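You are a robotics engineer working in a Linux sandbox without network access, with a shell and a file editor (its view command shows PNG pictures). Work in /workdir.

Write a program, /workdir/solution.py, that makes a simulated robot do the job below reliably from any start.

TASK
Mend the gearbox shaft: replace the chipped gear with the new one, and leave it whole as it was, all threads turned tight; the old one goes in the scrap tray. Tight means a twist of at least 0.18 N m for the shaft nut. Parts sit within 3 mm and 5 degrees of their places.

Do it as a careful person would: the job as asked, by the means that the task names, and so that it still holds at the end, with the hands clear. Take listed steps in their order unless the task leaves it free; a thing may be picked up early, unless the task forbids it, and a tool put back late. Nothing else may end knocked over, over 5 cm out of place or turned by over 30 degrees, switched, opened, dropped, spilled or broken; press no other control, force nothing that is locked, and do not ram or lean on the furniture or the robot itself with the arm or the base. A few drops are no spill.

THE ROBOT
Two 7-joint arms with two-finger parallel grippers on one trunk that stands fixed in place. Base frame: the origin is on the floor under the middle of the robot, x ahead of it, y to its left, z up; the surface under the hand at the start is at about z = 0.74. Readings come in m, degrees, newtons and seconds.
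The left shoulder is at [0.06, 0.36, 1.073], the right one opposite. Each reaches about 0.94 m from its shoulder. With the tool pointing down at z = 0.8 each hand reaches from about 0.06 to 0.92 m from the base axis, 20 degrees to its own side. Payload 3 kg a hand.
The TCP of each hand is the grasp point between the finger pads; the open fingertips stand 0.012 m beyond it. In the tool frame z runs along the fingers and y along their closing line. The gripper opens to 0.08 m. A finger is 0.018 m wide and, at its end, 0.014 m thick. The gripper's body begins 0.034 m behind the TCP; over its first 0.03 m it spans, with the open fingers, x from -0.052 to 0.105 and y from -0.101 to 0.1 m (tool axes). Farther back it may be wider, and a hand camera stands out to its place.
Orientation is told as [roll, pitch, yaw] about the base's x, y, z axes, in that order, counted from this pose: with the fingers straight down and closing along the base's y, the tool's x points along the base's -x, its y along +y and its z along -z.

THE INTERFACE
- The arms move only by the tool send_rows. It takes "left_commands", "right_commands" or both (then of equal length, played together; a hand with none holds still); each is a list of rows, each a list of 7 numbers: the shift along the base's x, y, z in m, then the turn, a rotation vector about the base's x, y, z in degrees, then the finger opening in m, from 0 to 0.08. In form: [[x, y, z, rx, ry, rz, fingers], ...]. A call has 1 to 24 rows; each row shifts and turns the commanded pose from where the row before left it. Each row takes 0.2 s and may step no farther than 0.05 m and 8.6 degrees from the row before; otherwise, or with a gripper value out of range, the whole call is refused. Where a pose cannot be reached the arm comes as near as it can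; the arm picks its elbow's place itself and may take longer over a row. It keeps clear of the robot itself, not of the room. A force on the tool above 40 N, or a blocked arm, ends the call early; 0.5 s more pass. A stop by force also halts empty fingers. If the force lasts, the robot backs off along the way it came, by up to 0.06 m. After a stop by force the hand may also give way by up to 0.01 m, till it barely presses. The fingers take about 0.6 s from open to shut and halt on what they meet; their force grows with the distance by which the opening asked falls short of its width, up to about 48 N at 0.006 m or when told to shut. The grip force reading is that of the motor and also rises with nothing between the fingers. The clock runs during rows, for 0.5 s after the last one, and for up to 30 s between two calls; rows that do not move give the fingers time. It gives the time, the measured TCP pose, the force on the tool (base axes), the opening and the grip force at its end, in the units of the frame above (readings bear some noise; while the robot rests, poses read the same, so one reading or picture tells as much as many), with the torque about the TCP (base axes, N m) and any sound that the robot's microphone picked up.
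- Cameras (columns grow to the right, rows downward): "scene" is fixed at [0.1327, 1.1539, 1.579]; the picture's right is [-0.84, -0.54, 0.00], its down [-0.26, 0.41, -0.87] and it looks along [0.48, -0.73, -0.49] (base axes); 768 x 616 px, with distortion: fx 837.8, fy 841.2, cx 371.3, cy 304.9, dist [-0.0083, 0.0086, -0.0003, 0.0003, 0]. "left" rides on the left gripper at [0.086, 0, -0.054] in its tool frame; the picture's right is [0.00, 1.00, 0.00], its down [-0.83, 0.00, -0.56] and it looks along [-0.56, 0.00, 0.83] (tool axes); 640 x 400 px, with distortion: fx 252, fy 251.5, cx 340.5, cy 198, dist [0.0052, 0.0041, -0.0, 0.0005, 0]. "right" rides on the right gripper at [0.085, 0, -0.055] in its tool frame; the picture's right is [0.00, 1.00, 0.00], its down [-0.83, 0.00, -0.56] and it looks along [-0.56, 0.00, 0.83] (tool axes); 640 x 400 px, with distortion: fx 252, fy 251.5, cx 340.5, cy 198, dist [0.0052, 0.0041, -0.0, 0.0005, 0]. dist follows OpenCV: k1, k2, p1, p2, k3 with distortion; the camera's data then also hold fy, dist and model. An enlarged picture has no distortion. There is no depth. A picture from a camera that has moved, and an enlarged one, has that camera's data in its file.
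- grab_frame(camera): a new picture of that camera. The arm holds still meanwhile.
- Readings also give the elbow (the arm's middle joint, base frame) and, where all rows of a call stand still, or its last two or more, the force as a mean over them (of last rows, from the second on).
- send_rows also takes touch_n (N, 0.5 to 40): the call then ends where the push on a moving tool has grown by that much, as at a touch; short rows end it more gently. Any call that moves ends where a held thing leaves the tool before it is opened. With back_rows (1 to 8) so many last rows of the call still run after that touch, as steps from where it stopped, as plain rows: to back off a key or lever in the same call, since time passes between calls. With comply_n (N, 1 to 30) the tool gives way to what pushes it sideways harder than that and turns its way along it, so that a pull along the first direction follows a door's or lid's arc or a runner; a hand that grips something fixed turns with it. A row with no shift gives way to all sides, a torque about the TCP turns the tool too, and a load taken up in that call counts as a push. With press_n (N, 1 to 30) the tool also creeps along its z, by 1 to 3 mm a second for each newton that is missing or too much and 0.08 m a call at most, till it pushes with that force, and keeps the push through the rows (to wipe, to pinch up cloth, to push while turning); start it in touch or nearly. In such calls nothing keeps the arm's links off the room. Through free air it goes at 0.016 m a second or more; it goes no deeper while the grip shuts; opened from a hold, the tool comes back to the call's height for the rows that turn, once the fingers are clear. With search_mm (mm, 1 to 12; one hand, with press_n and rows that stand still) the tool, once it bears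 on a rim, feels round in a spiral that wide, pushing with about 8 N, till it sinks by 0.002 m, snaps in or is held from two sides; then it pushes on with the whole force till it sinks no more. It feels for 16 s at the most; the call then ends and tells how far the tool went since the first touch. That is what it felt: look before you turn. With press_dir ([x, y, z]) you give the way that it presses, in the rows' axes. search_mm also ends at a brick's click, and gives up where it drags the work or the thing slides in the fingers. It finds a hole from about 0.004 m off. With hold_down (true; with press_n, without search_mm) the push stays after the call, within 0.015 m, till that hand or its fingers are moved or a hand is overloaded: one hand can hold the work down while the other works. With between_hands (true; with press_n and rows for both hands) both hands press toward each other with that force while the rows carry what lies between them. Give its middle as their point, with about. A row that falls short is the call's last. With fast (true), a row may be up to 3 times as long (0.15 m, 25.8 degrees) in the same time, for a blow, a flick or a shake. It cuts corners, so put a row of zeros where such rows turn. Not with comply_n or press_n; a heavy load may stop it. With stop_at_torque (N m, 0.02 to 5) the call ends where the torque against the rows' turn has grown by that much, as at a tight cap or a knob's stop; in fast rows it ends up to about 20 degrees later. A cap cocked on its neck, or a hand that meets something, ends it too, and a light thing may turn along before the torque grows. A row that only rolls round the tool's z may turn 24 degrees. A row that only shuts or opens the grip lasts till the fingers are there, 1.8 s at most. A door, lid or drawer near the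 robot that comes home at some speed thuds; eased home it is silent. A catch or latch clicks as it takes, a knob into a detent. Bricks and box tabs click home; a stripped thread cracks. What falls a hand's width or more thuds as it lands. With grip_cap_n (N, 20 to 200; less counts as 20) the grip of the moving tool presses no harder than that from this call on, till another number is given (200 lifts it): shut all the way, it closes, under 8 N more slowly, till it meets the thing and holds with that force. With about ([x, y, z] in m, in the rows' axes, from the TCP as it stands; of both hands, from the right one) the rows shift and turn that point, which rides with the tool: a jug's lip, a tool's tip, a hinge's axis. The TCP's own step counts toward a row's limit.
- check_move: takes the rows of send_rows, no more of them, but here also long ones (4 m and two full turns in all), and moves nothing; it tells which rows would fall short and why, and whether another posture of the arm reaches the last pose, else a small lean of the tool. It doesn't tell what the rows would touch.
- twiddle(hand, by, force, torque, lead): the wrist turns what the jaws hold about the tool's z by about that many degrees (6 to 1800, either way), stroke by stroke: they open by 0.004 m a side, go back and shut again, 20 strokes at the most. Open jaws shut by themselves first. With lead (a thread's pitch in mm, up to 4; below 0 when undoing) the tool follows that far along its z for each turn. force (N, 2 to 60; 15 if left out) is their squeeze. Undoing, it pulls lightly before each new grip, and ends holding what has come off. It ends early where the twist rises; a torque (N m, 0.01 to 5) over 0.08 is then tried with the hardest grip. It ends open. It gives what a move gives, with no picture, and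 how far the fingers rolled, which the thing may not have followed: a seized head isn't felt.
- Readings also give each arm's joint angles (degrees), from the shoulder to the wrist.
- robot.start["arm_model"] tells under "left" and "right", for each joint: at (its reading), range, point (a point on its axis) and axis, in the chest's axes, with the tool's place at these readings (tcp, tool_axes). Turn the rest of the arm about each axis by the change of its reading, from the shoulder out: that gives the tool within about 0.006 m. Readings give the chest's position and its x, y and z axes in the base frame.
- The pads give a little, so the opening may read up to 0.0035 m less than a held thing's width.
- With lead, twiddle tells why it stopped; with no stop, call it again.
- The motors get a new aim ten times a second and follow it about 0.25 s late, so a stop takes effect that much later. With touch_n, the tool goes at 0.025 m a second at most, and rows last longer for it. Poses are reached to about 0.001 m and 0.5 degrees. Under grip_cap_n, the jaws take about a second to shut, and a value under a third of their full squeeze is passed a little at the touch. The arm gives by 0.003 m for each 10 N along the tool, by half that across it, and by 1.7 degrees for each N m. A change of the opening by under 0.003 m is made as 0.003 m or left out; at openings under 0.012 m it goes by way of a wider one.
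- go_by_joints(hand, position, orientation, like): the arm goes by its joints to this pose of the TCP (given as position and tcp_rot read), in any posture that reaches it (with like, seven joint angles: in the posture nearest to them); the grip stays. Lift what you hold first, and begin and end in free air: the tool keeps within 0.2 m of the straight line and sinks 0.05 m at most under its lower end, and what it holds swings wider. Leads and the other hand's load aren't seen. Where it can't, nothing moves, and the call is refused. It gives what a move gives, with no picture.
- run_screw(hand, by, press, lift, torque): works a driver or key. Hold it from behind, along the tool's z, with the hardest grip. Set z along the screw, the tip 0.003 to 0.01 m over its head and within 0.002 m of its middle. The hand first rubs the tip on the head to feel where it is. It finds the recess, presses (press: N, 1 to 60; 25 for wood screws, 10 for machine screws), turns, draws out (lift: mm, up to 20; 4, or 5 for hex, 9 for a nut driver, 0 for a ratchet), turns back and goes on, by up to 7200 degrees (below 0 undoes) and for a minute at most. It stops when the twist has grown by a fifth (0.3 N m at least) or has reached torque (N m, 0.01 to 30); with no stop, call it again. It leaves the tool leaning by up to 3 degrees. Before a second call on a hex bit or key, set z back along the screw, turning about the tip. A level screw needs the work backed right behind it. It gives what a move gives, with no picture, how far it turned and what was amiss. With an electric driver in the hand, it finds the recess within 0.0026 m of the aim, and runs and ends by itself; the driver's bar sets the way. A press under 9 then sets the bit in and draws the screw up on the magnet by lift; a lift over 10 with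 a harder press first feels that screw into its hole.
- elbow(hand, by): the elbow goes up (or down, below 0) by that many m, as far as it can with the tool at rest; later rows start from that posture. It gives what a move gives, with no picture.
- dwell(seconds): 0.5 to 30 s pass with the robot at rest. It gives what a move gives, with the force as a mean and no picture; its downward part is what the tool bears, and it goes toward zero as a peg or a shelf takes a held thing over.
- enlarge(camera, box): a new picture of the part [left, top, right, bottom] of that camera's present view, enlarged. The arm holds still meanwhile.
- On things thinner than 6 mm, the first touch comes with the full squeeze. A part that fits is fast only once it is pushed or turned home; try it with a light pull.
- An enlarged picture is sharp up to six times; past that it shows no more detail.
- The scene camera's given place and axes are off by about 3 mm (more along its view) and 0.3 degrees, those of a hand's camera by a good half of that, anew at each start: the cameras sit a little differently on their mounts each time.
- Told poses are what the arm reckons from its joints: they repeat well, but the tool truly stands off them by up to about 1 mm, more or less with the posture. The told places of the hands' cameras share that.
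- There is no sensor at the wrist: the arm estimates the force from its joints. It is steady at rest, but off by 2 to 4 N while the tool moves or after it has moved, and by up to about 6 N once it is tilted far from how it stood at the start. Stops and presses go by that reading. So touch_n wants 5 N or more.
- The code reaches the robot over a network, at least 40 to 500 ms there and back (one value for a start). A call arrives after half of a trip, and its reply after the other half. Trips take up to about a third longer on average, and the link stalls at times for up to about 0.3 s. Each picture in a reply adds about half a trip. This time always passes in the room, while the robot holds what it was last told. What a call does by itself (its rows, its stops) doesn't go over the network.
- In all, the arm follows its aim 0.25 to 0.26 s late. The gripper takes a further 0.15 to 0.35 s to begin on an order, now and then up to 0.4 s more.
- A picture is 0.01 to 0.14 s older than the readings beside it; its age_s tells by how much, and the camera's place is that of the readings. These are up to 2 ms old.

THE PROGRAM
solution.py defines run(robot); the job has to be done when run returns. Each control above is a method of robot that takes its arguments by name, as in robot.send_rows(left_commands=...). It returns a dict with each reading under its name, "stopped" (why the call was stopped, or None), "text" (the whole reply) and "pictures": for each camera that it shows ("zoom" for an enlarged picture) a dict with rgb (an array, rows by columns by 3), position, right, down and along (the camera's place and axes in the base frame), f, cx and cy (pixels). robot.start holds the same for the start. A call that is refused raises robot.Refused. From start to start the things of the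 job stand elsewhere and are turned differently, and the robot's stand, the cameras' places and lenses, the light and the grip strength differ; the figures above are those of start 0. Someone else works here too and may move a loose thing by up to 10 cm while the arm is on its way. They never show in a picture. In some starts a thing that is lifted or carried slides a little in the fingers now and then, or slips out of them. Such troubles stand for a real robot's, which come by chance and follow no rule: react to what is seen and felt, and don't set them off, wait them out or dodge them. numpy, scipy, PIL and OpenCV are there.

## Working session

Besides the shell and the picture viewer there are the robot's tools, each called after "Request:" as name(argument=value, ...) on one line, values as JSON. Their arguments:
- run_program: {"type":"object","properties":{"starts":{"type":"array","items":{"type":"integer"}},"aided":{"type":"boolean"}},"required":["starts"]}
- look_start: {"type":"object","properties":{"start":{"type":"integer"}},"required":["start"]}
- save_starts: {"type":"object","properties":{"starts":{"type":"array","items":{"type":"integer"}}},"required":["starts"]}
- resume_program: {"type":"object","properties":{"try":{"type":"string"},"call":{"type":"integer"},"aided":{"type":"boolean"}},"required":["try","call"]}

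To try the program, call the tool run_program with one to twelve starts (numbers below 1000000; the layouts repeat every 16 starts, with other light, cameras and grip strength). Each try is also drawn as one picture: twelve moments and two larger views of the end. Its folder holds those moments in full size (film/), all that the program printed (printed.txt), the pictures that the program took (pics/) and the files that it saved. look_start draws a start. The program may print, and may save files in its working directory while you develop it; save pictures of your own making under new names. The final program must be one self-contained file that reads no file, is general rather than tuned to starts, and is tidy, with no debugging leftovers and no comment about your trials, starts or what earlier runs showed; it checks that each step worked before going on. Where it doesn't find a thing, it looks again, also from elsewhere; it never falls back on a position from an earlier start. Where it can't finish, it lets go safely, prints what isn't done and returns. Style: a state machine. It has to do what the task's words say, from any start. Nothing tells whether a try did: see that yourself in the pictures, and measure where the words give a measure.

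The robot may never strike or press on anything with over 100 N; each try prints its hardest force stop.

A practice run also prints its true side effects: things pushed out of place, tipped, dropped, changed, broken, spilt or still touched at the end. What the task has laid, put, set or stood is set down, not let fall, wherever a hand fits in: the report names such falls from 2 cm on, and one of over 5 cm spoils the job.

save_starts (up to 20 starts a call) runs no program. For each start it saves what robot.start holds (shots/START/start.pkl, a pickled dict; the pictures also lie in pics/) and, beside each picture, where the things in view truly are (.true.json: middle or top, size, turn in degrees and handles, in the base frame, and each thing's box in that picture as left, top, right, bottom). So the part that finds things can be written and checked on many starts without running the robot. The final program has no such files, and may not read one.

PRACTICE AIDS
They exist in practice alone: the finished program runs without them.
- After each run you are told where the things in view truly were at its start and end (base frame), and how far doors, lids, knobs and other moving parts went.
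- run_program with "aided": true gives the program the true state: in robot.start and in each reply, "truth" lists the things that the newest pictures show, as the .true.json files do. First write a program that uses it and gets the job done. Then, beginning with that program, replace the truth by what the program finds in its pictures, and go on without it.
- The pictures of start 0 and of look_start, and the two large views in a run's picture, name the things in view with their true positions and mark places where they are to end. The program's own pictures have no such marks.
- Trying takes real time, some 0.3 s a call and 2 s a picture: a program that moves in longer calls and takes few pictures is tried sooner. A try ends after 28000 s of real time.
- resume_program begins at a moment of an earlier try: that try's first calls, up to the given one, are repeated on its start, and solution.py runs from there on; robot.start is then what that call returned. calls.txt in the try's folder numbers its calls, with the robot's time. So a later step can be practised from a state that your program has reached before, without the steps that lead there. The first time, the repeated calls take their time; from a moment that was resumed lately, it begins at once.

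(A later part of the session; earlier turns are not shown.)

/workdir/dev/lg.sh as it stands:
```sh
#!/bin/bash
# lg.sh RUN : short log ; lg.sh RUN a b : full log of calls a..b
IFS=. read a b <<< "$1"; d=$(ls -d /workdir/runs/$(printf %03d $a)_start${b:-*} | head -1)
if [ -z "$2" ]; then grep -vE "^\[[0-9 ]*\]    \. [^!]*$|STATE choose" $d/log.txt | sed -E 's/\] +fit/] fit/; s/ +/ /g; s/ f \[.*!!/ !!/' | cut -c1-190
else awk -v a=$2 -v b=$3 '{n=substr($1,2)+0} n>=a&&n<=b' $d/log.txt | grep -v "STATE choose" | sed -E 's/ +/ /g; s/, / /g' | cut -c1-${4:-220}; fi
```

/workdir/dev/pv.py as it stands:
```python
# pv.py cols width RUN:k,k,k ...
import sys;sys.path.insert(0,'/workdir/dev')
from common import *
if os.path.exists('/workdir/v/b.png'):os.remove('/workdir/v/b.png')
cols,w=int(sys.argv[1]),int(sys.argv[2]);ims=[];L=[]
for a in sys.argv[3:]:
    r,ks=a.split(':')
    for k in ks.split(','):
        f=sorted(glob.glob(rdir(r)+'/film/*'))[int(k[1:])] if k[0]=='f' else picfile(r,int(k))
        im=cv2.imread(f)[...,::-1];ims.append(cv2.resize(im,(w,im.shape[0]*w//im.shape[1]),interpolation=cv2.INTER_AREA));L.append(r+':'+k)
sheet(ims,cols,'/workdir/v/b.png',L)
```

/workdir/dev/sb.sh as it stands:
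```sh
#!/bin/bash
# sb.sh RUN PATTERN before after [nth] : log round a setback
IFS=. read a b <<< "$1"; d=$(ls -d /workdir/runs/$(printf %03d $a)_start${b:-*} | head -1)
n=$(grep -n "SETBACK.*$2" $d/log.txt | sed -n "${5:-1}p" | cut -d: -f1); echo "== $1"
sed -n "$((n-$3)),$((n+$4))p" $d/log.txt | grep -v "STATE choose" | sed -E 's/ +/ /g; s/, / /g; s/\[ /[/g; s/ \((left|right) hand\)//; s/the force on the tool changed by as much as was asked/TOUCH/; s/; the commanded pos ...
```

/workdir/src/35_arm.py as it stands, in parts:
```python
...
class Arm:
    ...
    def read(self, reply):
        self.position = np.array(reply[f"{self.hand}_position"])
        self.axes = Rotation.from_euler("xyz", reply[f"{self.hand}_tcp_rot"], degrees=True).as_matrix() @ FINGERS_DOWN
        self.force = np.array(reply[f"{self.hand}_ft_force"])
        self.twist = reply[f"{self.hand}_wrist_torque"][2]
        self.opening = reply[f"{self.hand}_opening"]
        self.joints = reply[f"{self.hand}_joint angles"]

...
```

```bash
cd /workdir && W=260 dev/sb.sh 29.12 "could not rise" 9 16; dev/lg.sh 29.10 | grep -E "fit|SETB|left the" | sed -n 7,22p;  W=200 dev/sb.sh 29.6 "spacer" 2 10
```

```text
== 29.12
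[124 263] . l 13 d [75.1 257.6 -148.1] 20.0 p [0.8405 0.4297 0.7905] f [1.5 -2.4 -0.8] tz 0.43 o 0.0519 43.6 q [16 81 -57 48 -107 -31 -18]
[125 263] fit #22 small gear [0.8449 0.4312 0.7959] moved [0.5 0.5 0.2] yaw 0.0 lean 0.0 sup 0.87/0.73 ERR [-0.1 2.2 -0.1] yaw -70.0 tilt 0
[126 266] . l 11 d [0. 0. -41.2] 0.0 p [0.8409 0.4289 0.7574] f [2.4 -2.5 -1.5] tz 0.35 o 0.0519 43.0 q [13 88 -61 38 -107 -32 -11] !! stopped in row 11: TOUCH
[127 268] . l 2 d [0. 0. -6.6] 0.0 p [0.8413 0.429 0.7572] f [1.9 -2.3 0.9] tz 0.27 o 0.0519 42.6 q [13 88 -60 39 -106 -32 -12] !! stopped in row 2: TOUCH
[128 269] . l 2 d [0. 0. 0.] 0.0 p [0.8404 0.4293 0.7572] f [1.6 -2.5 1.4] tz 0.26 o 0.0728 0.1 q [14 87 -59 42 -107 -31 -14]
[129 271] . l 6 d [0. 0. 182.8] 0.0 p [0.841 0.4295 0.8841] f [-0.1 -2.4 -2.0] tz 0.4 o 0.0728 0.1 q [6 68 -26 41 -161 -33 8] !! left hand out of reach approached as far as the arm can: row 5 (row 5: joint 5 6 at its end (1 is at the shoulder); short by 0.0
[129 271] STATE pull_off spacer
[130 272] . l 2 d [-0. 0. 55.9] 0.0 p [0.8398 0.429 0.8953] f [0.9 -3.1 -1.0] tz 0.39 o 0.0728 0.0 q [7 66 -26 42 -160 -34 8] !! left hand out of reach approached as far as the arm can: row 1 (row 1: joint 5 6 at its end (1 is at the shoulder); short by 0.0
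[130 272] SETBACK the hand could not rise
[130 272] STATE recover spacer
[131 274] . l 2 d [0. 0. 0.] 0.0 p [0.8397 0.4294 0.8952] f [0.8 -2.9 -0.9] tz 0.38 o 0.0519 0.1 q [7 66 -26 42 -160 -34 8]
[132 275] . l 5 d [-0. 0. 44.7] 0.0 p [0.8385 0.4293 0.906 ] f [1.1 -3.3 -0.9] tz 0.36 o 0.0519 0.1 q [7 64 -26 45 -160 -33 7] !! left hand out of reach approached as far as the arm can: row 2 (row 2: joint 5 6 at its end (1 is at the shoulder); short by 0.0
[133 276] . l 1 d [0. 0. 34.] 0.0 p [0.8386 0.4294 0.9097] f [0.5 -2.6 -1.4] tz 0.38 o 0.0519 0.0 q [7 64 -26 44 -160 -33 7] !! left hand out of reach approached as far as the arm can: row 1 (row 1: joint 5 6 at its end (1 is at the shoulder); short by 0.0
[133 276] SETBACK the hand could not rise
[133 276] STATE recover spacer
[134 277] . l 2 d [0. 0. 0.] 0.0 p [0.8387 0.4294 0.9099] f [0.5 -2.6 -1.4] tz 0.39 o 0.0519 0.2 q [7 64 -26 44 -160 -33 7]
[135 278] . l 4 d [0. 0. 30.3] 0.0 p [0.8373 0.4298 0.9189] f [0.2 -2.3 -0.2] tz 0.35 o 0.0519 0.0 q [7 63 -26 45 -160 -34 7] !! left hand out of reach approached as far as the arm can: row 2 (row 2: joint 5 6 at its end (1 is at the shoulder); short by 0.0
[136 279] . l 1 d [0. 0. 21.1] 0.0 p [0.8368 0.4301 0.9249] f [-0.2 -1.9 -0.5] tz 0.31 o 0.0519 0.1 q [7 62 -26 46 -160 -34 6] !! left hand out of reach approached as far as the arm can: row 1 (row 1: joint 5 6 at its end (1 is at the shoulder); short by 0.0
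[136 279] SETBACK the hand could not rise
[136 279] STATE recover spacer
[137 280] . l 2 d [0. 0. 0.] 0.0 p [0.8368 0.4299 0.9249] f [-0.2 -1.9 -0.1] tz 0.29 o 0.0519 0.1 q [7 62 -26 46 -160 -34 6]
[138 281] . l 2 d [0. 0. 15.1] 0.0 p [0.8352 0.4299 0.9345] f [0.5 -3.1 -0.4] tz 0.48 o 0.0519 0.0 q [8 60 -26 48 -160 -33 6] !! left hand out of reach approached as far as the arm can: row 2 (row 2: joint 5 6 at its end (1 is at the shoulder); short by 0.0
[139 284] . l 8 d [-69.2 -258.6 5.5] -20.0 p [0.7658 0.1712 0.9397] f [2.9 0.1 -0.6] tz 0.25 o 0.0278 0.2 q [36 46 -33 76 -147 -22 -10]
[140 289] . l 24 d [0. 0. -71.5] 0.0 p [0.7664 0.1718 0.868 ] f [1.0 -4.3 1.0] tz 0.56 o 0.0278 0.1 q [32 50 -27 78 -145 -15 -14]
[141 291] . l 11 d [0. 0. -32.8] 0.0 p [0.766 0.1713 0.8529] f [1.1 -2.4 1.8] tz 0.34 o 0.0278 0.0 q [31 51 -25 78 -144 -13 -14] !! stopped in row 8: TOUCH
[27 44] fit #12 new gear [0.6639 0.0387 0.7602] moved [ -4.4 -5. -12.1] yaw 9.6 lean 0.0 sup 0.96/0.91 ERR [-1.1 -2.3 -1.8] yaw -10.0 tilt 0
[29 47] fit #13 shaft nut [0.7702 0.168 0.9004] moved [-0.1 -1.2 -0.6] yaw 29.7 lean 0.0 sup 0.75/0.41 ERR [ 0.2 -2. -0.6] yaw -90.0 tilt 0
[78 142] . l 24 d [-106.1 225.1 -130. ] -158.0 p [0.7391 0.2644 0.8846] !! heard: thud stopped in row 10 (left hand): the held thing left the tool; the commanded pose is now the measured one
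[78 142] SETBACK the shaft nut is not in the fingers
[83 152] fit #14 shaft nut [0.8045 0.3145 0.7557] moved [65.4 50.1 -7.3] yaw 34.1 lean 0.0 sup 0.30/0.05 
[84 152] fit #15 shaft nut [0.805 0.3146 0.7514] moved [ 1.1 1. -11.6] yaw 34.0 lean 0.0 sup 0.82/0.48 
[92 172] . l 13 d [-165.2 215.8 -148.5] 18.0 p [0.6549 0.3386 0.8004] !! stopped in row 10 (left hand): the held thing left the tool; the commanded pose is now the measured one
[92 172] SETBACK the ball bearing is not in the fingers
[96 178] fit #16 ball bearing [0.6749 0.3025 0.7415] moved [ 20. -36.1 -23.5] yaw 0.0 lean 0.0 sup 0.44/0.00 
[97 178] fit #17 ball bearing [0.6773 0.3033 0.7522] moved [ -2.9 -1.8 -12.8] yaw 0.0 lean 0.0 sup 1.00/1.00 
[99 181] fit #18 synchro hub [0.7705 0.1689 0.8756] moved [ 0.3 -0.3 0.6] yaw 0.0 lean 0.0 sup 0.79/0.59 
[107 198] fit #19 synchro hub [0.6651 0.5946 0.7924] moved [ 0.3 -0.6 1.1] yaw 0.0 lean 0.0 sup 0.76/0.64 
[118 223] fit #20 small gear [0.7252 0.5059 0.7964] moved [-0.1 -0.6 0. ] yaw 0.0 lean 0.0 sup 0.88/0.75 
[130 249] fit #21 spacer [0.7406 0.3991 0.7899] moved [ 1. -0.5 0.5] yaw 0.0 lean 0.0 sup 0.86/0.80 
[141 276] fit #22 chipped gear [ 0.6801 -0.0808 0.7981] moved [-0.2 -0.3 0.5] yaw 11.2 lean 0.0 sup 0.88/0.75 
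[149 293] fit #23 chipped gear [ 0.6581 -0.0603 0.7557] moved [-21.9 19.7 -6.6] yaw 1.6 lean 0.0 sup 0.18/0.11 
== 29.6
[199 443] STATE slide_on spacer
[200 446] . l 10 d [59.4 -140.6 183.1] -11.0 p [0.7506 0.2155 0.9343] f [-0.6 -2.1 3.0] tz -0.04 o 0.0 36.8 q [8 30 -2 108 -76 2 -100] !! heard: thud stopped in row 7: the held thing left the tool
[200 446] SETBACK the spacer is not in the fingers
[200 446] STATE recover spacer
[201 447] . l 2 d [0. 0. 0.] 0.0 p [0.7508 0.2155 0.9345] f [0.1 -1.7 3.6] tz -0.08 o 0.0516 0.1 q [8 30 -2 108 -76 2 -100]
[202 448] . l 1 d [0. 0. 5.7] 0.0 p [0.7508 0.2156 0.9398] f [-0.3 -2.3 0.2] tz -0.06 o 0.0516 0.0 q [7 29 -1 109 -74 2 -102]
[202 448] STATE search spacer
[203 450] . l 4 d [-29.3 6.1 120. ] -1.0 p [0.7211 0.2218 1.0597] f [0.5 -0.9 3.8] tz -0.1 o 0.0795 0.1 q [-17 13 29 117 -29 22 -148]
[204 450] fit #34 spacer [0.7736 0.1404 0.7713] moved [23. -75.1 7.3] yaw 0.0 lean 0.0 sup 0.29/0.09 ERR [31.6 -121.6 -1.7] yaw 13.0 tilt 90
[205 450] fit #35 spacer [0.7736 0.1393 0.7705] moved [-0.3 0.4 6.5] yaw 0.0 lean 0.0 sup 0.34/0.21 ERR [31.6 -122.7 -2.5] yaw 13.0 tilt 90
[205 450] fit #35 spacer [0.8673 0.2486 0.7373] moved [116.7 33.1 -26.7] yaw 0.0 lean 0.0 sup 0.10/0.00 ERR [125.3 -13.4 -35.7] yaw 13.0 tilt 90
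[205 450] fit #35 spacer [0.7477 0.1492 0.7669] moved [-2.9 -66.3 2.9] yaw 0.0 lean 0.0 sup 0.15/0.11 ERR [5.7 -112.8 -6.1] yaw 13.0 tilt 90
```

```bash
cd /workdir && cat > dev/qs.py <<'E'
import re,glob,sys,numpy as np
for d in sorted(sum((glob.glob(f'/workdir/runs/{int(r):03d}_*') for r in sys.argv[1:]),[])):
    out=[]
    for h in 'lr':
        A=np.array([m.split() for m in re.findall(r'^\[\d+ \d+\]    \. '+h+r' .* q \[([-\d ]+)\]',open(d+'/log.txt').read(),re.M)],int)
        if len(A):out.append(h+' '+' '.join(f'{a}..{b}' for a,b in zip(A.min(0),A.max(0))))
    print(d.split('/')[-1],*out,sep=' | ')
E
python dev/qs.py 29; dev/lg.sh 29.12 1 200 200 | grep -E " l |STATE" | sed -E 's/ f \[.*q \[/ q [/; s/!!.*//' | awk '{ if ($0 ~ /STATE/ || $5>6) print }' | grep -vE "\] -?2[0-9][0-9].0 p" | cut -c1-130 | head -48
```

```text
029_start10 | l -20..53 8..63 -50..33 71..127 -134..16 -33..70 -165..68 | r -6..17 1..76 -1..19 43..111 -22..0 20..76 -195..-105
029_start11 | l -48..62 9..78 -54..35 44..123 -145..14 -33..70 -166..70 | r -6..22 -4..76 -4..20 41..121 -21..1 20..76 -196..-106
029_start12 | l -34..58 9..88 -61..32 38..121 -162..16 -34..70 -162..68 | r -16..14 13..77 11..30 42..110 -30..-3 22..76 -193..-100
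029_start15 | l -24..37 13..74 -51..28 52..119 -144..20 -33..70 -163..70 | r -3..29 -4..73 -8..15 47..114 -19..2 20..74 -196..-95
029_start3 | l -23..46 9..82 -53..28 37..121 -163..21 -33..70 -169..66 | r -17..19 13..78 10..27 42..110 -29..-2 21..77 -193..-99
029_start5 | l -32..42 13..83 -51..30 38..121 -143..15 -33..71 -165..68 | r 2..27 -10..75 -12..12 43..128 -17..3 20..75 -197..-104
029_start6 | l -41..39 9..64 -50..37 76..124 -143..19 -33..70 -164..66 | r -15..12 8..75 7..24 46..117 -27..-2 21..80 -193..-112
029_start7 | l -33..54 9..66 -48..32 76..123 -142..15 -34..70 -164..69 | r -5..22 2..75 -4..19 44..111 -22..1 20..75 -196..-98
029_start8 | l -33..34 13..75 -27..29 46..121 -142..16 -32..74 -166..68 | r -12..20 8..77 3..22 41..110 -26..-1 21..76 -194..-100
029_start9 | l -8..-3 13..14 -4..-2 97..115 -15..0 19..70 -158..-135 | r -24..62 -7..79 -50..29 39..125 -94..16 -33..75 -193..80
[1 4] . l 19 d [132.8 43.8 0.6] -130.0 p [0.6879 0.4151 1.0999] q [ -4 13 -1 97 0 70 -135]
[6 17] . l 7 d [ 53.1 77.6 -40. ] -29.0 p [0.7404 0.4918 1.0599] q [ -9 14 -3 115 -16 19 -156]
[8 20] . l 9 d [ -4.4 -312.1 0. ] -26.0 p [0.7359 0.1799 1.0597] q [ 5 15 10 113 -23 20 -152]
[11 23] . l 10 d [-48.7 234.5 40. ] 55.0 p [0.6869 0.4145 1.0996] q [ -6 13 2 97 0 70 -135]
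[15 28] STATE sight 
[17 36] . l 21 d [ 83.6 -241.8 -160. ] 145.0 p [0.7712 0.174 0.9401] q [ 24 42 -14 77 10 62 25]
[19 40] . l 13 d [0. 0. 0.] -90.0 p [0.7703 0.1734 0.9402] q [ 14 41 0 77 0 62 -60]
[21 43] . l 13 d [0. 0. 0.] -90.0 p [0.7703 0.1733 0.9397] q [ 3 42 16 77 -13 62 -144]
[23 46] . l 7 d [0. 0. 0.] -20.0 p [0.7705 0.1725 0.9398] q [ 20 33 -11 106 -52 -1 -120]
[24 46] STATE search new gear
[35 72] STATE unscrew shaft nut
[36 76] . l 7 d [ 110.1 159.7 -120. ] 16.0 p [0.7482 0.1735 0.9404] q [ 22 30 -14 110 -60 -2 -112]
[38 79] . l 7 d [21.9 -1.9 0. ] 5.0 p [0.7691 0.1715 0.9405] q [ -2 44 24 77 -18 64 -156]
[41 84] . l 8 d [ 0. 0. -37.] 0.0 p [0.7698 0.1712 0.9036] q [ -2 46 23 78 -20 60 -155]
[85 173] STATE park shaft nut
[86 180] . l 24 d [ -87. 158.7 -130. ] -159.0 p [0.6825 0.33 0.8011] q [ -7 36 9 110 -10 35 -89]
[87 182] . l 11 d [-48.1 55.3 -10.3] -69.0 p [0.6347 0.3847 0.7916] q [ -26 34 22 120 -25 30 -153]
[89 186] . l 11 d [ 0. 0. -40.3] 0.0 p [0.6352 0.3854 0.7561] q [ -24 39 19 118 -27 27 -151] 
[92 191] STATE pull_off ball bearing
[93 193] . l 8 d [ 134.7 -214.3 0. ] -17.0 p [0.7696 0.171 0.94 ] q [ -7 45 32 77 -25 64 -157]
[95 197] . l 11 d [ 0. 0. -51.5] 0.0 p [0.7695 0.1706 0.8883] q [ -7 49 30 78 -26 59 -156]
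[97 202] . l 11 d [ 0. 0. 11.] 70.0 p [0.7696 0.1704 0.8939] q [ 1 46 19 78 -16 58 -92]
[98 205] . l 11 d [ 0. 0. 11.] -70.0 p [0.7694 0.1704 0.9107] q [ -7 47 31 78 -25 61 -157]
[99 207] STATE park ball bearing
[100 210] . l 11 d [ -30. 199. -148.5] 16.0 p [0.7389 0.3699 0.7913] q [ -21 48 23 94 -26 43 -155]
[102 214] . l 11 d [ 0. 0. -41.1] 0.0 p [0.7397 0.3699 0.756 ] q [ -20 52 22 92 -27 41 -154] 
[104 217] STATE pull_off synchro hub
[105 220] . l 7 d [ 8.4 -197. 0. ] -16.0 p [0.7475 0.1727 0.9397] q [ 10 30 -1 108 -73 3 -103]
[109 226] . l 14 d [ 0. 0. -65.1] 0.0 p [0.7654 0.1712 0.8761] q [ 16 40 -9 98 -84 -1 -89]
[112 232] . l 14 d [ 0. 0. 65.1] 0.0 p [0.7663 0.1715 0.9389] q [ 8 32 2 104 -69 4 -109]
[112 232] STATE park synchro hub
[113 236] . l 15 d [ -29.8 302.3 -147.1] 25.0 p [0.7364 0.4745 0.7917] q [ -12 45 -2 96 -132 4 -43]
[115 240] . l 11 d [ 0. 0. -41.2] 0.0 p [0.7369 0.4737 0.7577] q [ -15 50 2 94 -136 7 -41] 
[117 244] STATE pull_off small gear
[118 246] . l 9 d [ 29.1 -302.4 0. ] -25.0 p [0.7651 0.1714 0.9401] q [ 46 53 -53 79 -115 -30 -31]
[120 252] . l 18 d [ 0. 0. -85.3] 0.0 p [0.7654 0.1709 0.8557] q [ 37 52 -37 85 -110 -17 -45]
[123 259] . l 18 d [ 0. 0. 85.3] 0.0 p [0.7661 0.1718 0.939 ] q [ 46 53 -53 79 -114 -30 -32]
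[123 259] STATE park small gear
[124 263] . l 13 d [ 75.1 257.6 -148.1] 20.0 p [0.8405 0.4297 0.7905] q [ 16 81 -57 48 -107 -31 -18]
[126 266] . l 11 d [ 0. 0. -41.2] 0.0 p [0.8409 0.4289 0.7574] q [ 13 88 -61 38 -107 -32 -11] 
[129 271] STATE pull_off spacer
[130 272] STATE recover spacer
[133 276] STATE recover spacer
[136 279] STATE recover spacer
[139 284] . l 8 d [ -69.2 -258.6 5.5] -20.0 p [0.7658 0.1712 0.9397] q [ 36 46 -33 76 -147 -22 -10]
[140 289] . l 24 d [ 0. 0. -71.5] 0.0 p [0.7664 0.1718 0.868 ] q [ 32 50 -27 78 -145 -15 -14]
[141 291] . l 11 d [ 0. 0. -32.8] 0.0 p [0.766 0.1713 0.8529] q [ 31 51 -25 78 -144 -13 -14] 
[143 295] STATE pull_off spacer
```

```bash
cd /workdir && dev/lg.sh 29.10 | grep -E "fit|SETB|left the|torque|twist" | tail -7; dev/lg.sh 29.10 318 331 150; python dev/pv.py 3 420 29.10:15,13,46,f11 29.6:34,35
```

```text
[258 486] fit #44 shaft nut [0.8051 0.3144 0.7518] moved [ 0.1 -1. -11.2] yaw 32.5 lean 0.0 sup 0.76/0.43 
[261 491] fit #45 shaft nut [0.8057 0.3149 0.7537] moved [0.6 0.4 0.7] yaw 32.2 lean 0.0 sup 0.58/0.21 
[267 504] fit #46 shaft nut [0.7255 0.0241 0.7887] moved [ 0.6 -0.7 1. ] yaw 73.0 lean 1.5 sup 0.65/0.20 ERR [ 0.5 -0.9 0.7] yaw 13.0 tilt 180
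[274 516] fit #47 shaft nut [0.7251 0.0238 0.754 ] moved [ 0.1 -1.2 1. ] yaw 13.0 lean 0.0 sup 0.60/0.41 
[282 529] fit #48 shaft nut [0.7696 0.169 0.9216] moved [-0.9 -0.6 -0.1] yaw 324.4 lean 0.5 sup 0.65/0.48 ERR [-0.4 0. -0.4] yaw -155.0 tilt 180
[320 612] . l 11 d [ 0. 0. -1.] -240.0 p [0.7707 0.1695 0.9028] !! stopped in row 11 (left hand): the torque grew by the amount asked; the commanded pose is now the measured one
[330 621] fit #49 shaft nut [0.7703 0.1685 0.9016] moved [ 0. -0.6 -1.2] yaw 24.6 lean 0.0 sup 0.76/0.43 
[318 607] . l 12 d [-0. -0. 0.5] 240.0 p [0.7708 0.1686 0.9029] f [1.9 -1.6 -2.4] tz -0.06 o 0.0464 0.0 q [ 22 44 -10 78 8 59 66]
[319 609] . l 1 d [0. 0. 0.] 0.0 p [0.7699 0.169 0.9038] f [-2.2 0.6 -0.3] tz -0.06 o 0.0293 45.8 q [ 22 44 -10 78 8 59 66]
[320 612] . l 11 d [ 0. 0. -1.] -240.0 p [0.7707 0.1695 0.9028] f [0.1 0.7 0.7] tz -0.41 o 0.0293 45.8 q [ -8 49 32 77 -26 61 -156] !! stopped in row 
[321 613] . l 1 d [0. 0. 0.] -1.0 p [0.7707 0.1695 0.9028] f [1.5 -0.1 0.3] tz -0.13 o 0.0293 45.5 q [ -8 49 32 77 -26 61 -156]
[322 614] . l 1 d [0. 0. 0.] -1.0 p [0.7707 0.1695 0.9028] f [1.6 0.3 0.5] tz 0.2 o 0.0293 45.8 q [ -8 49 32 77 -26 61 -156]
[323 614] . l 1 d [0. 0. 0.] -1.0 p [0.7707 0.1695 0.9028] f [2.4 -0.9 0.5] tz 0.2 o 0.0293 46.0 q [ -8 49 32 77 -26 61 -157]
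[324 615] . l 1 d [0. 0. 0.] -1.0 p [0.7707 0.1695 0.9028] f [1.7 -1.6 1.1] tz 0.35 o 0.0293 46.2 q [ -8 49 32 77 -27 61 -158]
[325 616] . l 1 d [0. 0. 0.] -1.0 p [0.7707 0.1695 0.9028] f [2.1 -1.7 0.8] tz 0.61 o 0.0293 45.9 q [ -8 49 32 77 -27 62 -158]
[326 617] . l 2 d [0. 0. 0.] 0.0 p [0.7707 0.1695 0.9027] f [-0.3 -0.8 -1.2] tz -0.17 o 0.0464 0.1 q [ -8 49 32 77 -27 62 -159]
[327 619] . l 3 d [ 0. 0. 37.2] 0.0 p [0.7705 0.1696 0.9399] f [1.1 -2.7 0.0] tz -0.06 o 0.0464 0.1 q [ -8 46 33 76 -26 65 -160]
[328 621] . l 7 d [-22.4 1.6 0. ] 4.0 p [0.7479 0.1711 0.9398] f [1.0 2.5 -0.7] tz -0.05 o 0.08 0.1 q [ 11 30 -2 107 -73 2 -102]
[329 621] . l 1 d [0.4 0. 0.2] -1.0 p [0.7486 0.1711 0.9403] f [2.3 2.1 -0.5] tz -0.1 o 0.08 0.1 q [ 10 30 -1 108 -72 3 -104]
[330 621] fit #49 shaft nut [0.7703 0.1685 0.9016] moved [ 0. -0.6 -1.2] yaw 24.6 lean 0.0 sup 0.76/0.43 
[330 621] STATE finish shaft nut
[331 624] . l 10 d [-60.7 244. 160. ] 55.0 p [0.6882 0.4145 1.1007] f [3.2 1.0 -0.7] tz -0.09 o 0.08 0.0 q [ -20 14 17 96 -4 70 -132]
```

View /workdir/v/b.png

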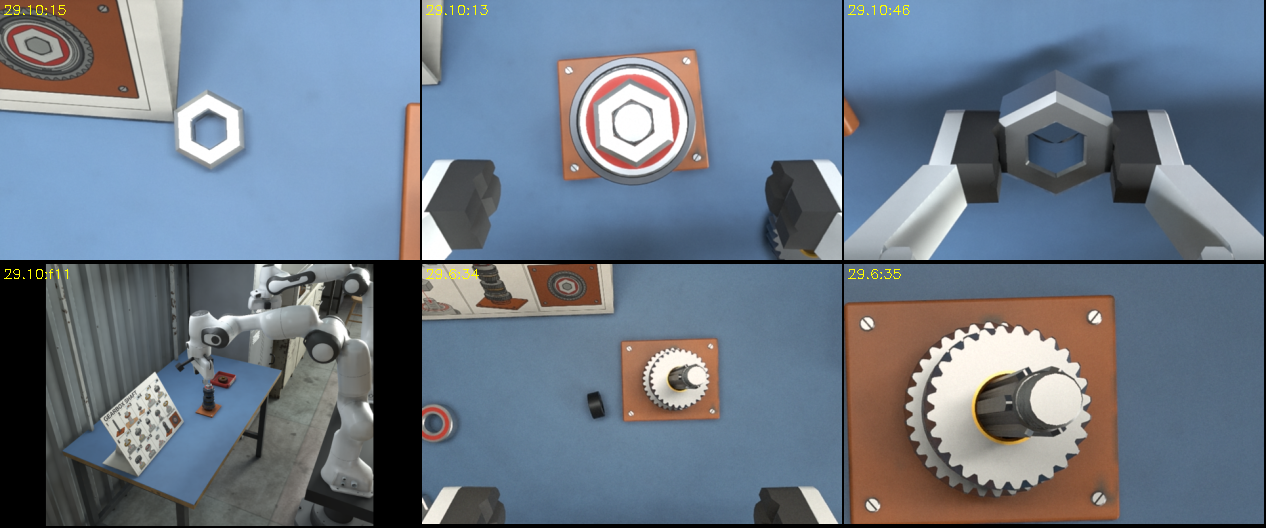

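```bash
cd /workdir && wc -l src/*.py dev/* && cat src/10_base.py src/15_parts.py src/20_view.py
```

```text
    57 src/10_base.py
    59 src/15_parts.py
    50 src/20_view.py
   104 src/22_fit.py
    68 src/24_table.py
    96 src/30_kin.py
   157 src/35_arm.py
   612 src/40_job.py
    35 dev/common.py
    24 dev/e1.py
    26 dev/e2.py
    40 dev/e3.py
    45 dev/e4.py
    20 dev/e5.py
    15 dev/ed.py
    18 dev/face.py
     9 dev/fitstat.py
    74 dev/hooks.py
    15 dev/inhand.py
    38 dev/kin.py
     5 dev/lg.sh
    54 dev/lib.py
    33 dev/lint.py
    60 dev/model.py
     8 dev/mont.py
    15 dev/ontable.py
    11 dev/pv.py
     7 dev/qs.py
     6 dev/rs.sh
     5 dev/sb.sh
  1209 dev/sol_first_ok.py
    14 dev/t1.py
    26 dev/x1.py
  3015 total
"""Replace the chipped gear on the gearbox shaft.

The nut and the parts above the chipped gear are taken off and set down on the table, the chipped
gear goes into the scrap tray, and the stack is built up again on the new gear. Job is the state
machine; the classes before it see (View, Table), plan (Kinematics) and move (Arm).
Lengths are in metres, angles in degrees, places in the base frame.
"""
import copy
import itertools
from dataclasses import dataclass

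import cv2
import numpy as np
from scipy import ndimage, optimize
from scipy.spatial.transform import Rotation

TABLE = 0.74
TABLE_COLOUR = (96, 127, 158)
WORKSPACE = (0.4, -0.9), (1.1, 0.9)
UP = np.array([0.0, 0.0, 1.0])
FINGERS_DOWN = np.diag([-1.0, 1.0, -1.0])


# ---------------------------------------------------------------------------------- geometry

def norm(v):
    return np.linalg.norm(v, axis=-1)


def wrap(angle, period=360.0):
    return (angle + period / 2) % period - period / 2


def turn(axis, angle):
    """Rotation matrix (or a stack of them) about a unit axis."""
    return Rotation.from_rotvec(np.multiply.outer(np.radians(angle), axis)).as_matrix()


def heading(azimuth):
    """Level unit vector (or a stack of them)."""
    a = np.radians(azimuth)
    return np.stack([np.cos(a), np.sin(a), np.zeros_like(a)], -1)


def bearing_of(v):
    return np.degrees(np.arctan2(v[..., 1], v[..., 0]))


def at_height(p, z):
    return np.array([p[0], p[1], z])


def attitude(azimuth, tilt):
    """Tool axes: the fingers lean from straight down toward the azimuth, the camera on top."""
    return turn(UP, azimuth) @ turn([0, 1, 0], -np.asarray(tilt)) @ turn(UP, 180) @ FINGERS_DOWN


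# ------------------------------------------------------------------------------------- parts

RED, BRASS, BLUE, LIGHT, ANY = range(5)


@dataclass(frozen=True)
class Rim:
    """An edge that a part shows from above: outward across it a tone rises (1), falls (-1) or may do either."""
    radius: float
    tone: int
    sign: int
    below: float = 0.0      # under the part's top
    wall: float = 0.0       # depth of a wall of like tone under it: outer above 0, inner below 0
    hexagon: bool = False
    teeth: float = 0.0      # depth of the 28 teeth of a gear
    vague: bool = False     # its size changes with the light, so it tells the middle only


@dataclass(eq=False)
class Part:
    name: str
    width: float            # between the jaws
    height: float
    seat: float             # of its top over the table when it is on the shaft
    tips: float             # of the fingertips over its foot when it is gripped
    rims: tuple
    place: str = "shaft"    # or "hand", "table", "tray", "unknown"
    top: np.ndarray = None
    yaw: float = 0.0

    @property
    def gape(self):
        return self.width + 0.02

    def grip_offset(self, azimuth, tilt):
        """From the middle of the part's top to the TCP."""
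        lean = np.radians(tilt)
        rise = self.tips - self.height + 0.012 * np.cos(lean) + 0.009 * np.sin(lean)
        return np.multiply.outer(rise, UP) - 0.006 * np.sin(lean)[..., None] * heading(azimuth)


def make_parts():
    """The parts in the order in which they come off, and the new gear."""
    bush, teeth = Rim(0.0131, BRASS, -1, vague=True), Rim(0.02972, ANY, 0, teeth=0.00277)
    return [
        Part("shaft nut", 0.030, 0.013, 0.161, 0.0027,
             (Rim(0.0132, LIGHT, 0, hexagon=True), Rim(0.015, LIGHT, 0, 0.0012, hexagon=True),
              Rim(0.00805, LIGHT, 0, hexagon=True))),
        Part("ball bearing", 0.047, 0.015, 0.147, 0.0045, (Rim(0.02025, RED, -1), Rim(0.0152, RED, 1))),
        Part("synchro hub", 0.059, 0.018, 0.135, 0.003,
             (Rim(0.0257, LIGHT, -1, 0.001, -0.002), Rim(0.0126, LIGHT, 1, 0.003))),
        Part("small gear", 0.053, 0.0222, 0.120, 0.002, (bush, Rim(0.02465, BRASS, -1, 0.0005, 0.007))),
        Part("spacer", 0.032, 0.014, 0.098, 0.002,
             (Rim(0.016, LIGHT, 1, 0.0005, 0.013), Rim(0.0116, LIGHT, -1, 0.001, -0.012))),
        Part("chipped gear", 0.060, 0.0223, 0.0837, 0.0066, (bush, teeth)),
        Part("new gear", 0.060, 0.0223, 0.0837, 0.0066, (bush, teeth), "unknown"),
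    ]


# ------------------------------------------------------------------------------------ seeing

class View:
    """A picture with its camera. The colour cast is taken out, by the table's blue unless a gain is given."""

    def __init__(self, picture, shift=0.0, gain=None):
        self.rgb = picture["rgb"].astype(np.float32)
        self.size = np.array(self.rgb.shape[1::-1])
        self.eye = np.array(picture["position"]) + shift
        self.axes = np.array([picture["right"], picture["down"], picture["along"]]).T
        self.focus = np.array([picture["f"], picture.get("fy", picture["f"])])
        self.middle = np.array([picture["cx"], picture["cy"]])
        self.bend = picture.get("dist", (0.0, 0.0))[:2]
        self.gain = self.balance() if gain is None else gain
        self.rgb *= self.gain

    def balance(self):
        rgb, seen = self.sample(grid(*WORKSPACE, 0.005, TABLE))
        rgb = rgb[seen] if seen.sum() > 100 else self.rgb.reshape(-1, 3)
        blue = tones(rgb)[:, BLUE]
        return np.float32(TABLE_COLOUR) / (1 + np.median(rgb[blue > np.percentile(blue, 90) - 0.04], axis=0))

    def project(self, points):
        local = (points - self.eye) @ self.axes
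        flat = local[..., :2] / np.maximum(local[..., 2:], 1e-3)
        r2 = np.minimum((flat ** 2).sum(-1, keepdims=True), 4.0)
        return self.middle + self.focus * flat * (1 + self.bend[0] * r2 + self.bend[1] * r2 ** 2)

    def onto(self, point, z):
        """Where the line of sight through the point has that height."""
        return self.eye + (point - self.eye) * (z - self.eye[2]) / (point[..., 2:] - self.eye[2])

    def sample(self, points):
        """Colours at a grid of points, and which of the points are in the picture."""
        pixels = self.project(points).astype(np.float32)
        seen = ((pixels >= 1) & (pixels <= self.size - 2)).all(-1)
        return cv2.remap(self.rgb, pixels, None, cv2.INTER_LINEAR, borderMode=cv2.BORDER_REPLICATE), seen

    def plan(self, points):
        """Tones at a grid of points, zero outside the picture."""
        rgb, seen = self.sample(points)
        return tones(rgb) * seen[..., None]


def grid(low, high, step, z):
    """Points of a level plane; x runs along the first index, y along the second."""
    x, y = np.meshgrid(np.arange(low[0], high[0], step), np.arange(low[1], high[1], step), indexing="ij")
    return np.stack([x, y, np.full_like(x, z)], -1)
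```

```bash
cd /workdir && cat src/22_fit.py src/24_table.py
```

```text
def tones(rgb):
    """How red, brassy, blue and light each pixel is."""
    r, g, b = np.moveaxis((rgb + 3) / (rgb.sum(-1, keepdims=True) + 9), -1, 0)
    return np.stack([r - g, g - b, b - r, 0.25 * np.log(rgb.mean(-1) + 10)], -1)


@dataclass
class Sighting:
    """Where the middle of a part's top was seen, its turn, and the share of its rims that showed."""
    top: np.ndarray
    yaw: float = 0.0
    lean: float = 0.0       # about the line between the fingers that hold it
    support: float = 0.0
    weakest: float = 0.0    # the same share for the rim that showed least


def outline(rims, top, yaw, lean, eye):
    """Points round each rim as seen from the eye, and their outward normals; lean is a rotation matrix."""
    angles = np.arange(56) * 360 / 56
    points, normals = [], []
    for rim in rims:
        skew = wrap(angles, 60) * rim.hexagon
        radius = rim.radius / np.cos(np.radians(skew)) - rim.teeth * (np.arange(56) % 2)
        normal = heading(yaw + angles - skew)
        point = heading(yaw + angles) * radius[:, None] - rim.below * UP
        wall_shows = rim.wall * ((eye - top - point) * normal).sum(-1) > 0
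        points.append(point - abs(rim.wall) * wall_shows[:, None] * UP)
        normals.append(normal)
    return top + np.array(points) @ lean.T, np.array(normals)


def match_outline(view, rims, top, span, yaws, hinge, avoid):
    """The best place for the rims within a span of the given top, at its height."""
    step = 0.0005
    inner, outer = int(span / step), int(0.05 / step)
    half = (inner + outer) * step
    plane = grid(top - half, top + half + step / 2, step, top[2])
    centres = plane[outer:-outer, outer:-outer]
    rgb, seen = view.sample(plane)
    plan = cv2.GaussianBlur(tones(rgb), (0, 0), 1.2)
    slope = np.stack(np.gradient(plan, axis=(0, 1)), -1) * seen[..., None, None]
    slope = np.concatenate([slope, np.take_along_axis(slope, norm(slope).argmax(2)[..., None, None], 2)], 2)
    slope = np.moveaxis(slope / (norm(slope)[..., None] + 0.008), 2, 0).copy()
    best = Sighting(top, support=-1.0)
    for yaw, lean in itertools.product(yaws, (0.0, -4.0, 4.0, -8.0, 8.0) if np.any(hinge) else (0.0,)):
        points, normals = outline(rims, top, yaw, turn(hinge, lean), view.eye)
        cells = np.clip(np.rint((view.onto(points, top[2]) - top)[..., :2] / step).astype(int) + outer, 0, 2 * outer)
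        score = np.zeros((2 * inner + 1, 2 * inner + 1))
        for rim, rim_cells, rim_normals in zip(rims, cells[:, ::2], normals[:, ::2]):
            for (i, j), normal in zip(rim_cells, rim_normals):
                rise = slope[rim.tone, i:i + 2 * inner + 1, j:j + 2 * inner + 1] @ np.float32(normal[:2])
                score += rise * rim.sign if rim.sign else abs(rise)
        for place in avoid:
            score[norm(centres - view.onto(place, top[2])) < 0.02] = 0
        if score.max() > best.support:
            best = Sighting(centres.reshape(-1, 3)[score.argmax()], yaw, lean, score.max())
    return best


def edge_marks(view, rims, points, normals, reach):
    """The sharpest fitting edge within reach of each point, and whether it is a distinct one."""
    offsets = np.arange(-reach - 0.0004, reach + 0.00041, 0.00005)
    marks, distinct = [], []
    for rim, point, normal in zip(rims, points, normals):
        rgb, seen = view.sample(point[:, None] + offsets[:, None] * normal[:, None])
        rise = ndimage.gaussian_filter1d(tones(rgb), 3, axis=1, order=1)[:, 8:-8]
        rise = np.dstack([rise, abs(rise).max(2)])[..., rim.tone]
        rise = rise * rim.sign if rim.sign else abs(rise)
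        marks.append(point + offsets[8 + rise.argmax(1), None] * normal)
        distinct.append((rise.max(1) > 0.003) & seen.all(1))
    return np.array(marks), np.array(distinct)


def refine_outline(view, rims, found, hinge):
    """Fit the rims closely to the edges in the picture."""
    def placed(state):
        yaw = state[3] if rims[-1].hexagon else found.yaw
        points, normals = outline(rims, state[:3], yaw, turn(hinge, state[4]), view.eye)
        return points + normals * state[5] * vague, normals

    def misses(state, marks, distinct, before):
        points, normals = placed(state)
        gaps = ((view.onto(marks, points[..., 2:]) - points) * normals).sum(-1)
        return np.r_[1000 * (gaps * distinct).ravel(), 0.03 * (state - before) / scales]

    vague, scales = np.array([[[rim.vague]] for rim in rims]), np.array([0.001, 0.001, 0.001, 1, 1, 0.0002])
    state = np.r_[found.top, found.yaw, found.lean, 0.0]
    for reach in (0.0012, 0.0008, 0.0006):
        marks, distinct = edge_marks(view, rims, *placed(state), reach)
        result = optimize.least_squares(misses, state, args=(marks, distinct, state), loss="cauchy",
                                        f_scale=250 * reach, x_scale=scales, max_nfev=30)
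        state = result.x
    shown = (distinct & (abs(result.fun[:distinct.size]).reshape(distinct.shape) < 0.3)).mean(1)
    return Sighting(state[:3], state[3], state[4], shown.mean(), shown.min())


def fit_outline(view, rims, top, span=0.01, heights=(0.0,), yaw=None, hinge=(0, 0, 0), avoid=()):
    """Find a part near the given top, at about one of the heights from it. It is level, or leans about the hinge."""
    yaws = np.arange(0, 60, 7.5) if rims[-1].hexagon else np.arange(0, 12, 1.6) if rims[-1].teeth else [0.0]
    matches = [match_outline(view, rims, top + height * UP, span, yaws if yaw is None else [yaw], hinge, avoid)
               for height in heights]
    return max((refine_outline(view, rims, found, hinge) for found in matches), key=lambda seen: seen.support)


def is_rusty(view, top):
    """Whether a gear has the chipped gear's brown face."""
    ring = top + heading(np.arange(0, 360, 10.0))[:, None] * np.array([[0.0145], [0.0235]])
    return np.median(view.plan(ring)[..., RED]) > 0.035


def hub_yaw(view, top):
    """The turn of the hub, from its three dark keys."""
    angles = np.arange(0, 360, 0.5)
    rgb, _ = view.sample(top - 0.003 * UP + heading(angles)[:, None] * np.linspace(0.0218, 0.0235, 5)[:, None])
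    light = tones(rgb)[..., LIGHT].mean(1)
    dip = ndimage.uniform_filter1d(light, 60, mode="wrap") - ndimage.uniform_filter1d(light, 29, mode="wrap")
    return angles[dip.reshape(3, -1).sum(0).argmax()]


def find_tray(view, near):
    """The corners of the red tray's rim, if the picture shows it."""
    points = grid(near - 0.4, near + 0.4, 0.002, TABLE + 0.03)
    plan = view.plan(points)
    red = ndimage.binary_closing((plan[..., RED] > 0.1) & (plan[..., BRASS] < 0.2 * plan[..., RED]), iterations=2)
    labels, count = ndimage.label(red)
    for label in 1 + np.argsort(-ndimage.sum(red, labels, np.arange(1, count + 1)))[:3]:
        box = cv2.minAreaRect(np.float32(points[labels == label][:, :2]))
        if 0.1 < min(box[1]) and max(box[1]) < 0.17 and (labels == label).sum() > 1500:
            return np.c_[cv2.boxPoints(box), np.full(4, TABLE + 0.03)]
    return None


class Table:
    """A plan of the table top, from several pictures."""
    STEP = 0.005

    def __init__(self, views):
        self.points = grid(*WORKSPACE, self.STEP, TABLE)
        plans = np.array([view.plan(self.points) for view in views])
        blue = (plans[..., BLUE] > 0.1) & (plans[..., LIGHT] > 1.03)
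        labels, _ = ndimage.label(ndimage.binary_opening(blue.sum(0) >= 2, iterations=2))
        self.bare = labels == np.bincount(labels[labels > 0], minlength=2)[1:].argmax() + 1
        orange = (plans[..., RED] > 0.08) & (plans[..., BRASS] > 0.25 * plans[..., RED])
        self.orange = orange.sum(0) / np.maximum(plans.any(-1).sum(0), 1)

    def plates(self):
        """The likeliest places of the shaft's orange foot plate."""
        near, wide = (ndimage.uniform_filter(self.bare * 1.0, n) * n * n for n in (27, 39))
        score = ndimage.uniform_filter(self.orange, 23) * (wide - near)
        for _ in range(3):
            best = self.points.reshape(-1, 3)[score.argmax()]
            score[norm(self.points - best) < 0.08] = 0
            yield best

    def clear(self, centre, radius):
        """Take a thing off the plan that is known by itself; the table's edge stays where it is."""
        hull = cv2.fillConvexPoly(np.zeros(self.bare.shape), cv2.convexHull(np.argwhere(self.bare.T)), 1)
        self.bare |= (norm((self.points - centre)[..., :2]) < radius) & (hull > 0)

    def margin(self, places):
        """How far the bare table extends round each of the places."""
        extent = ndimage.distance_transform_edt(self.bare) * self.STEP
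        return ndimage.map_coordinates(extent, (np.atleast_2d(places) - self.points[0, 0])[:, :2].T / self.STEP, order=1)

    def posts(self):
        """What else stands on the table, such as the leaflet, taken to rise steeply from its outline."""
        hidden = ~self.bare & np.maximum.accumulate(self.bare, axis=0)
        depth = ndimage.distance_transform_edt(hidden)[::3, ::3] * self.STEP
        edge = (depth > 0.006) & (depth < 0.13)
        return [(x, y, 0.008, TABLE + 2.2 * d) for (x, y, _), d in zip(self.points[::3, ::3][edge], depth[edge])]
```

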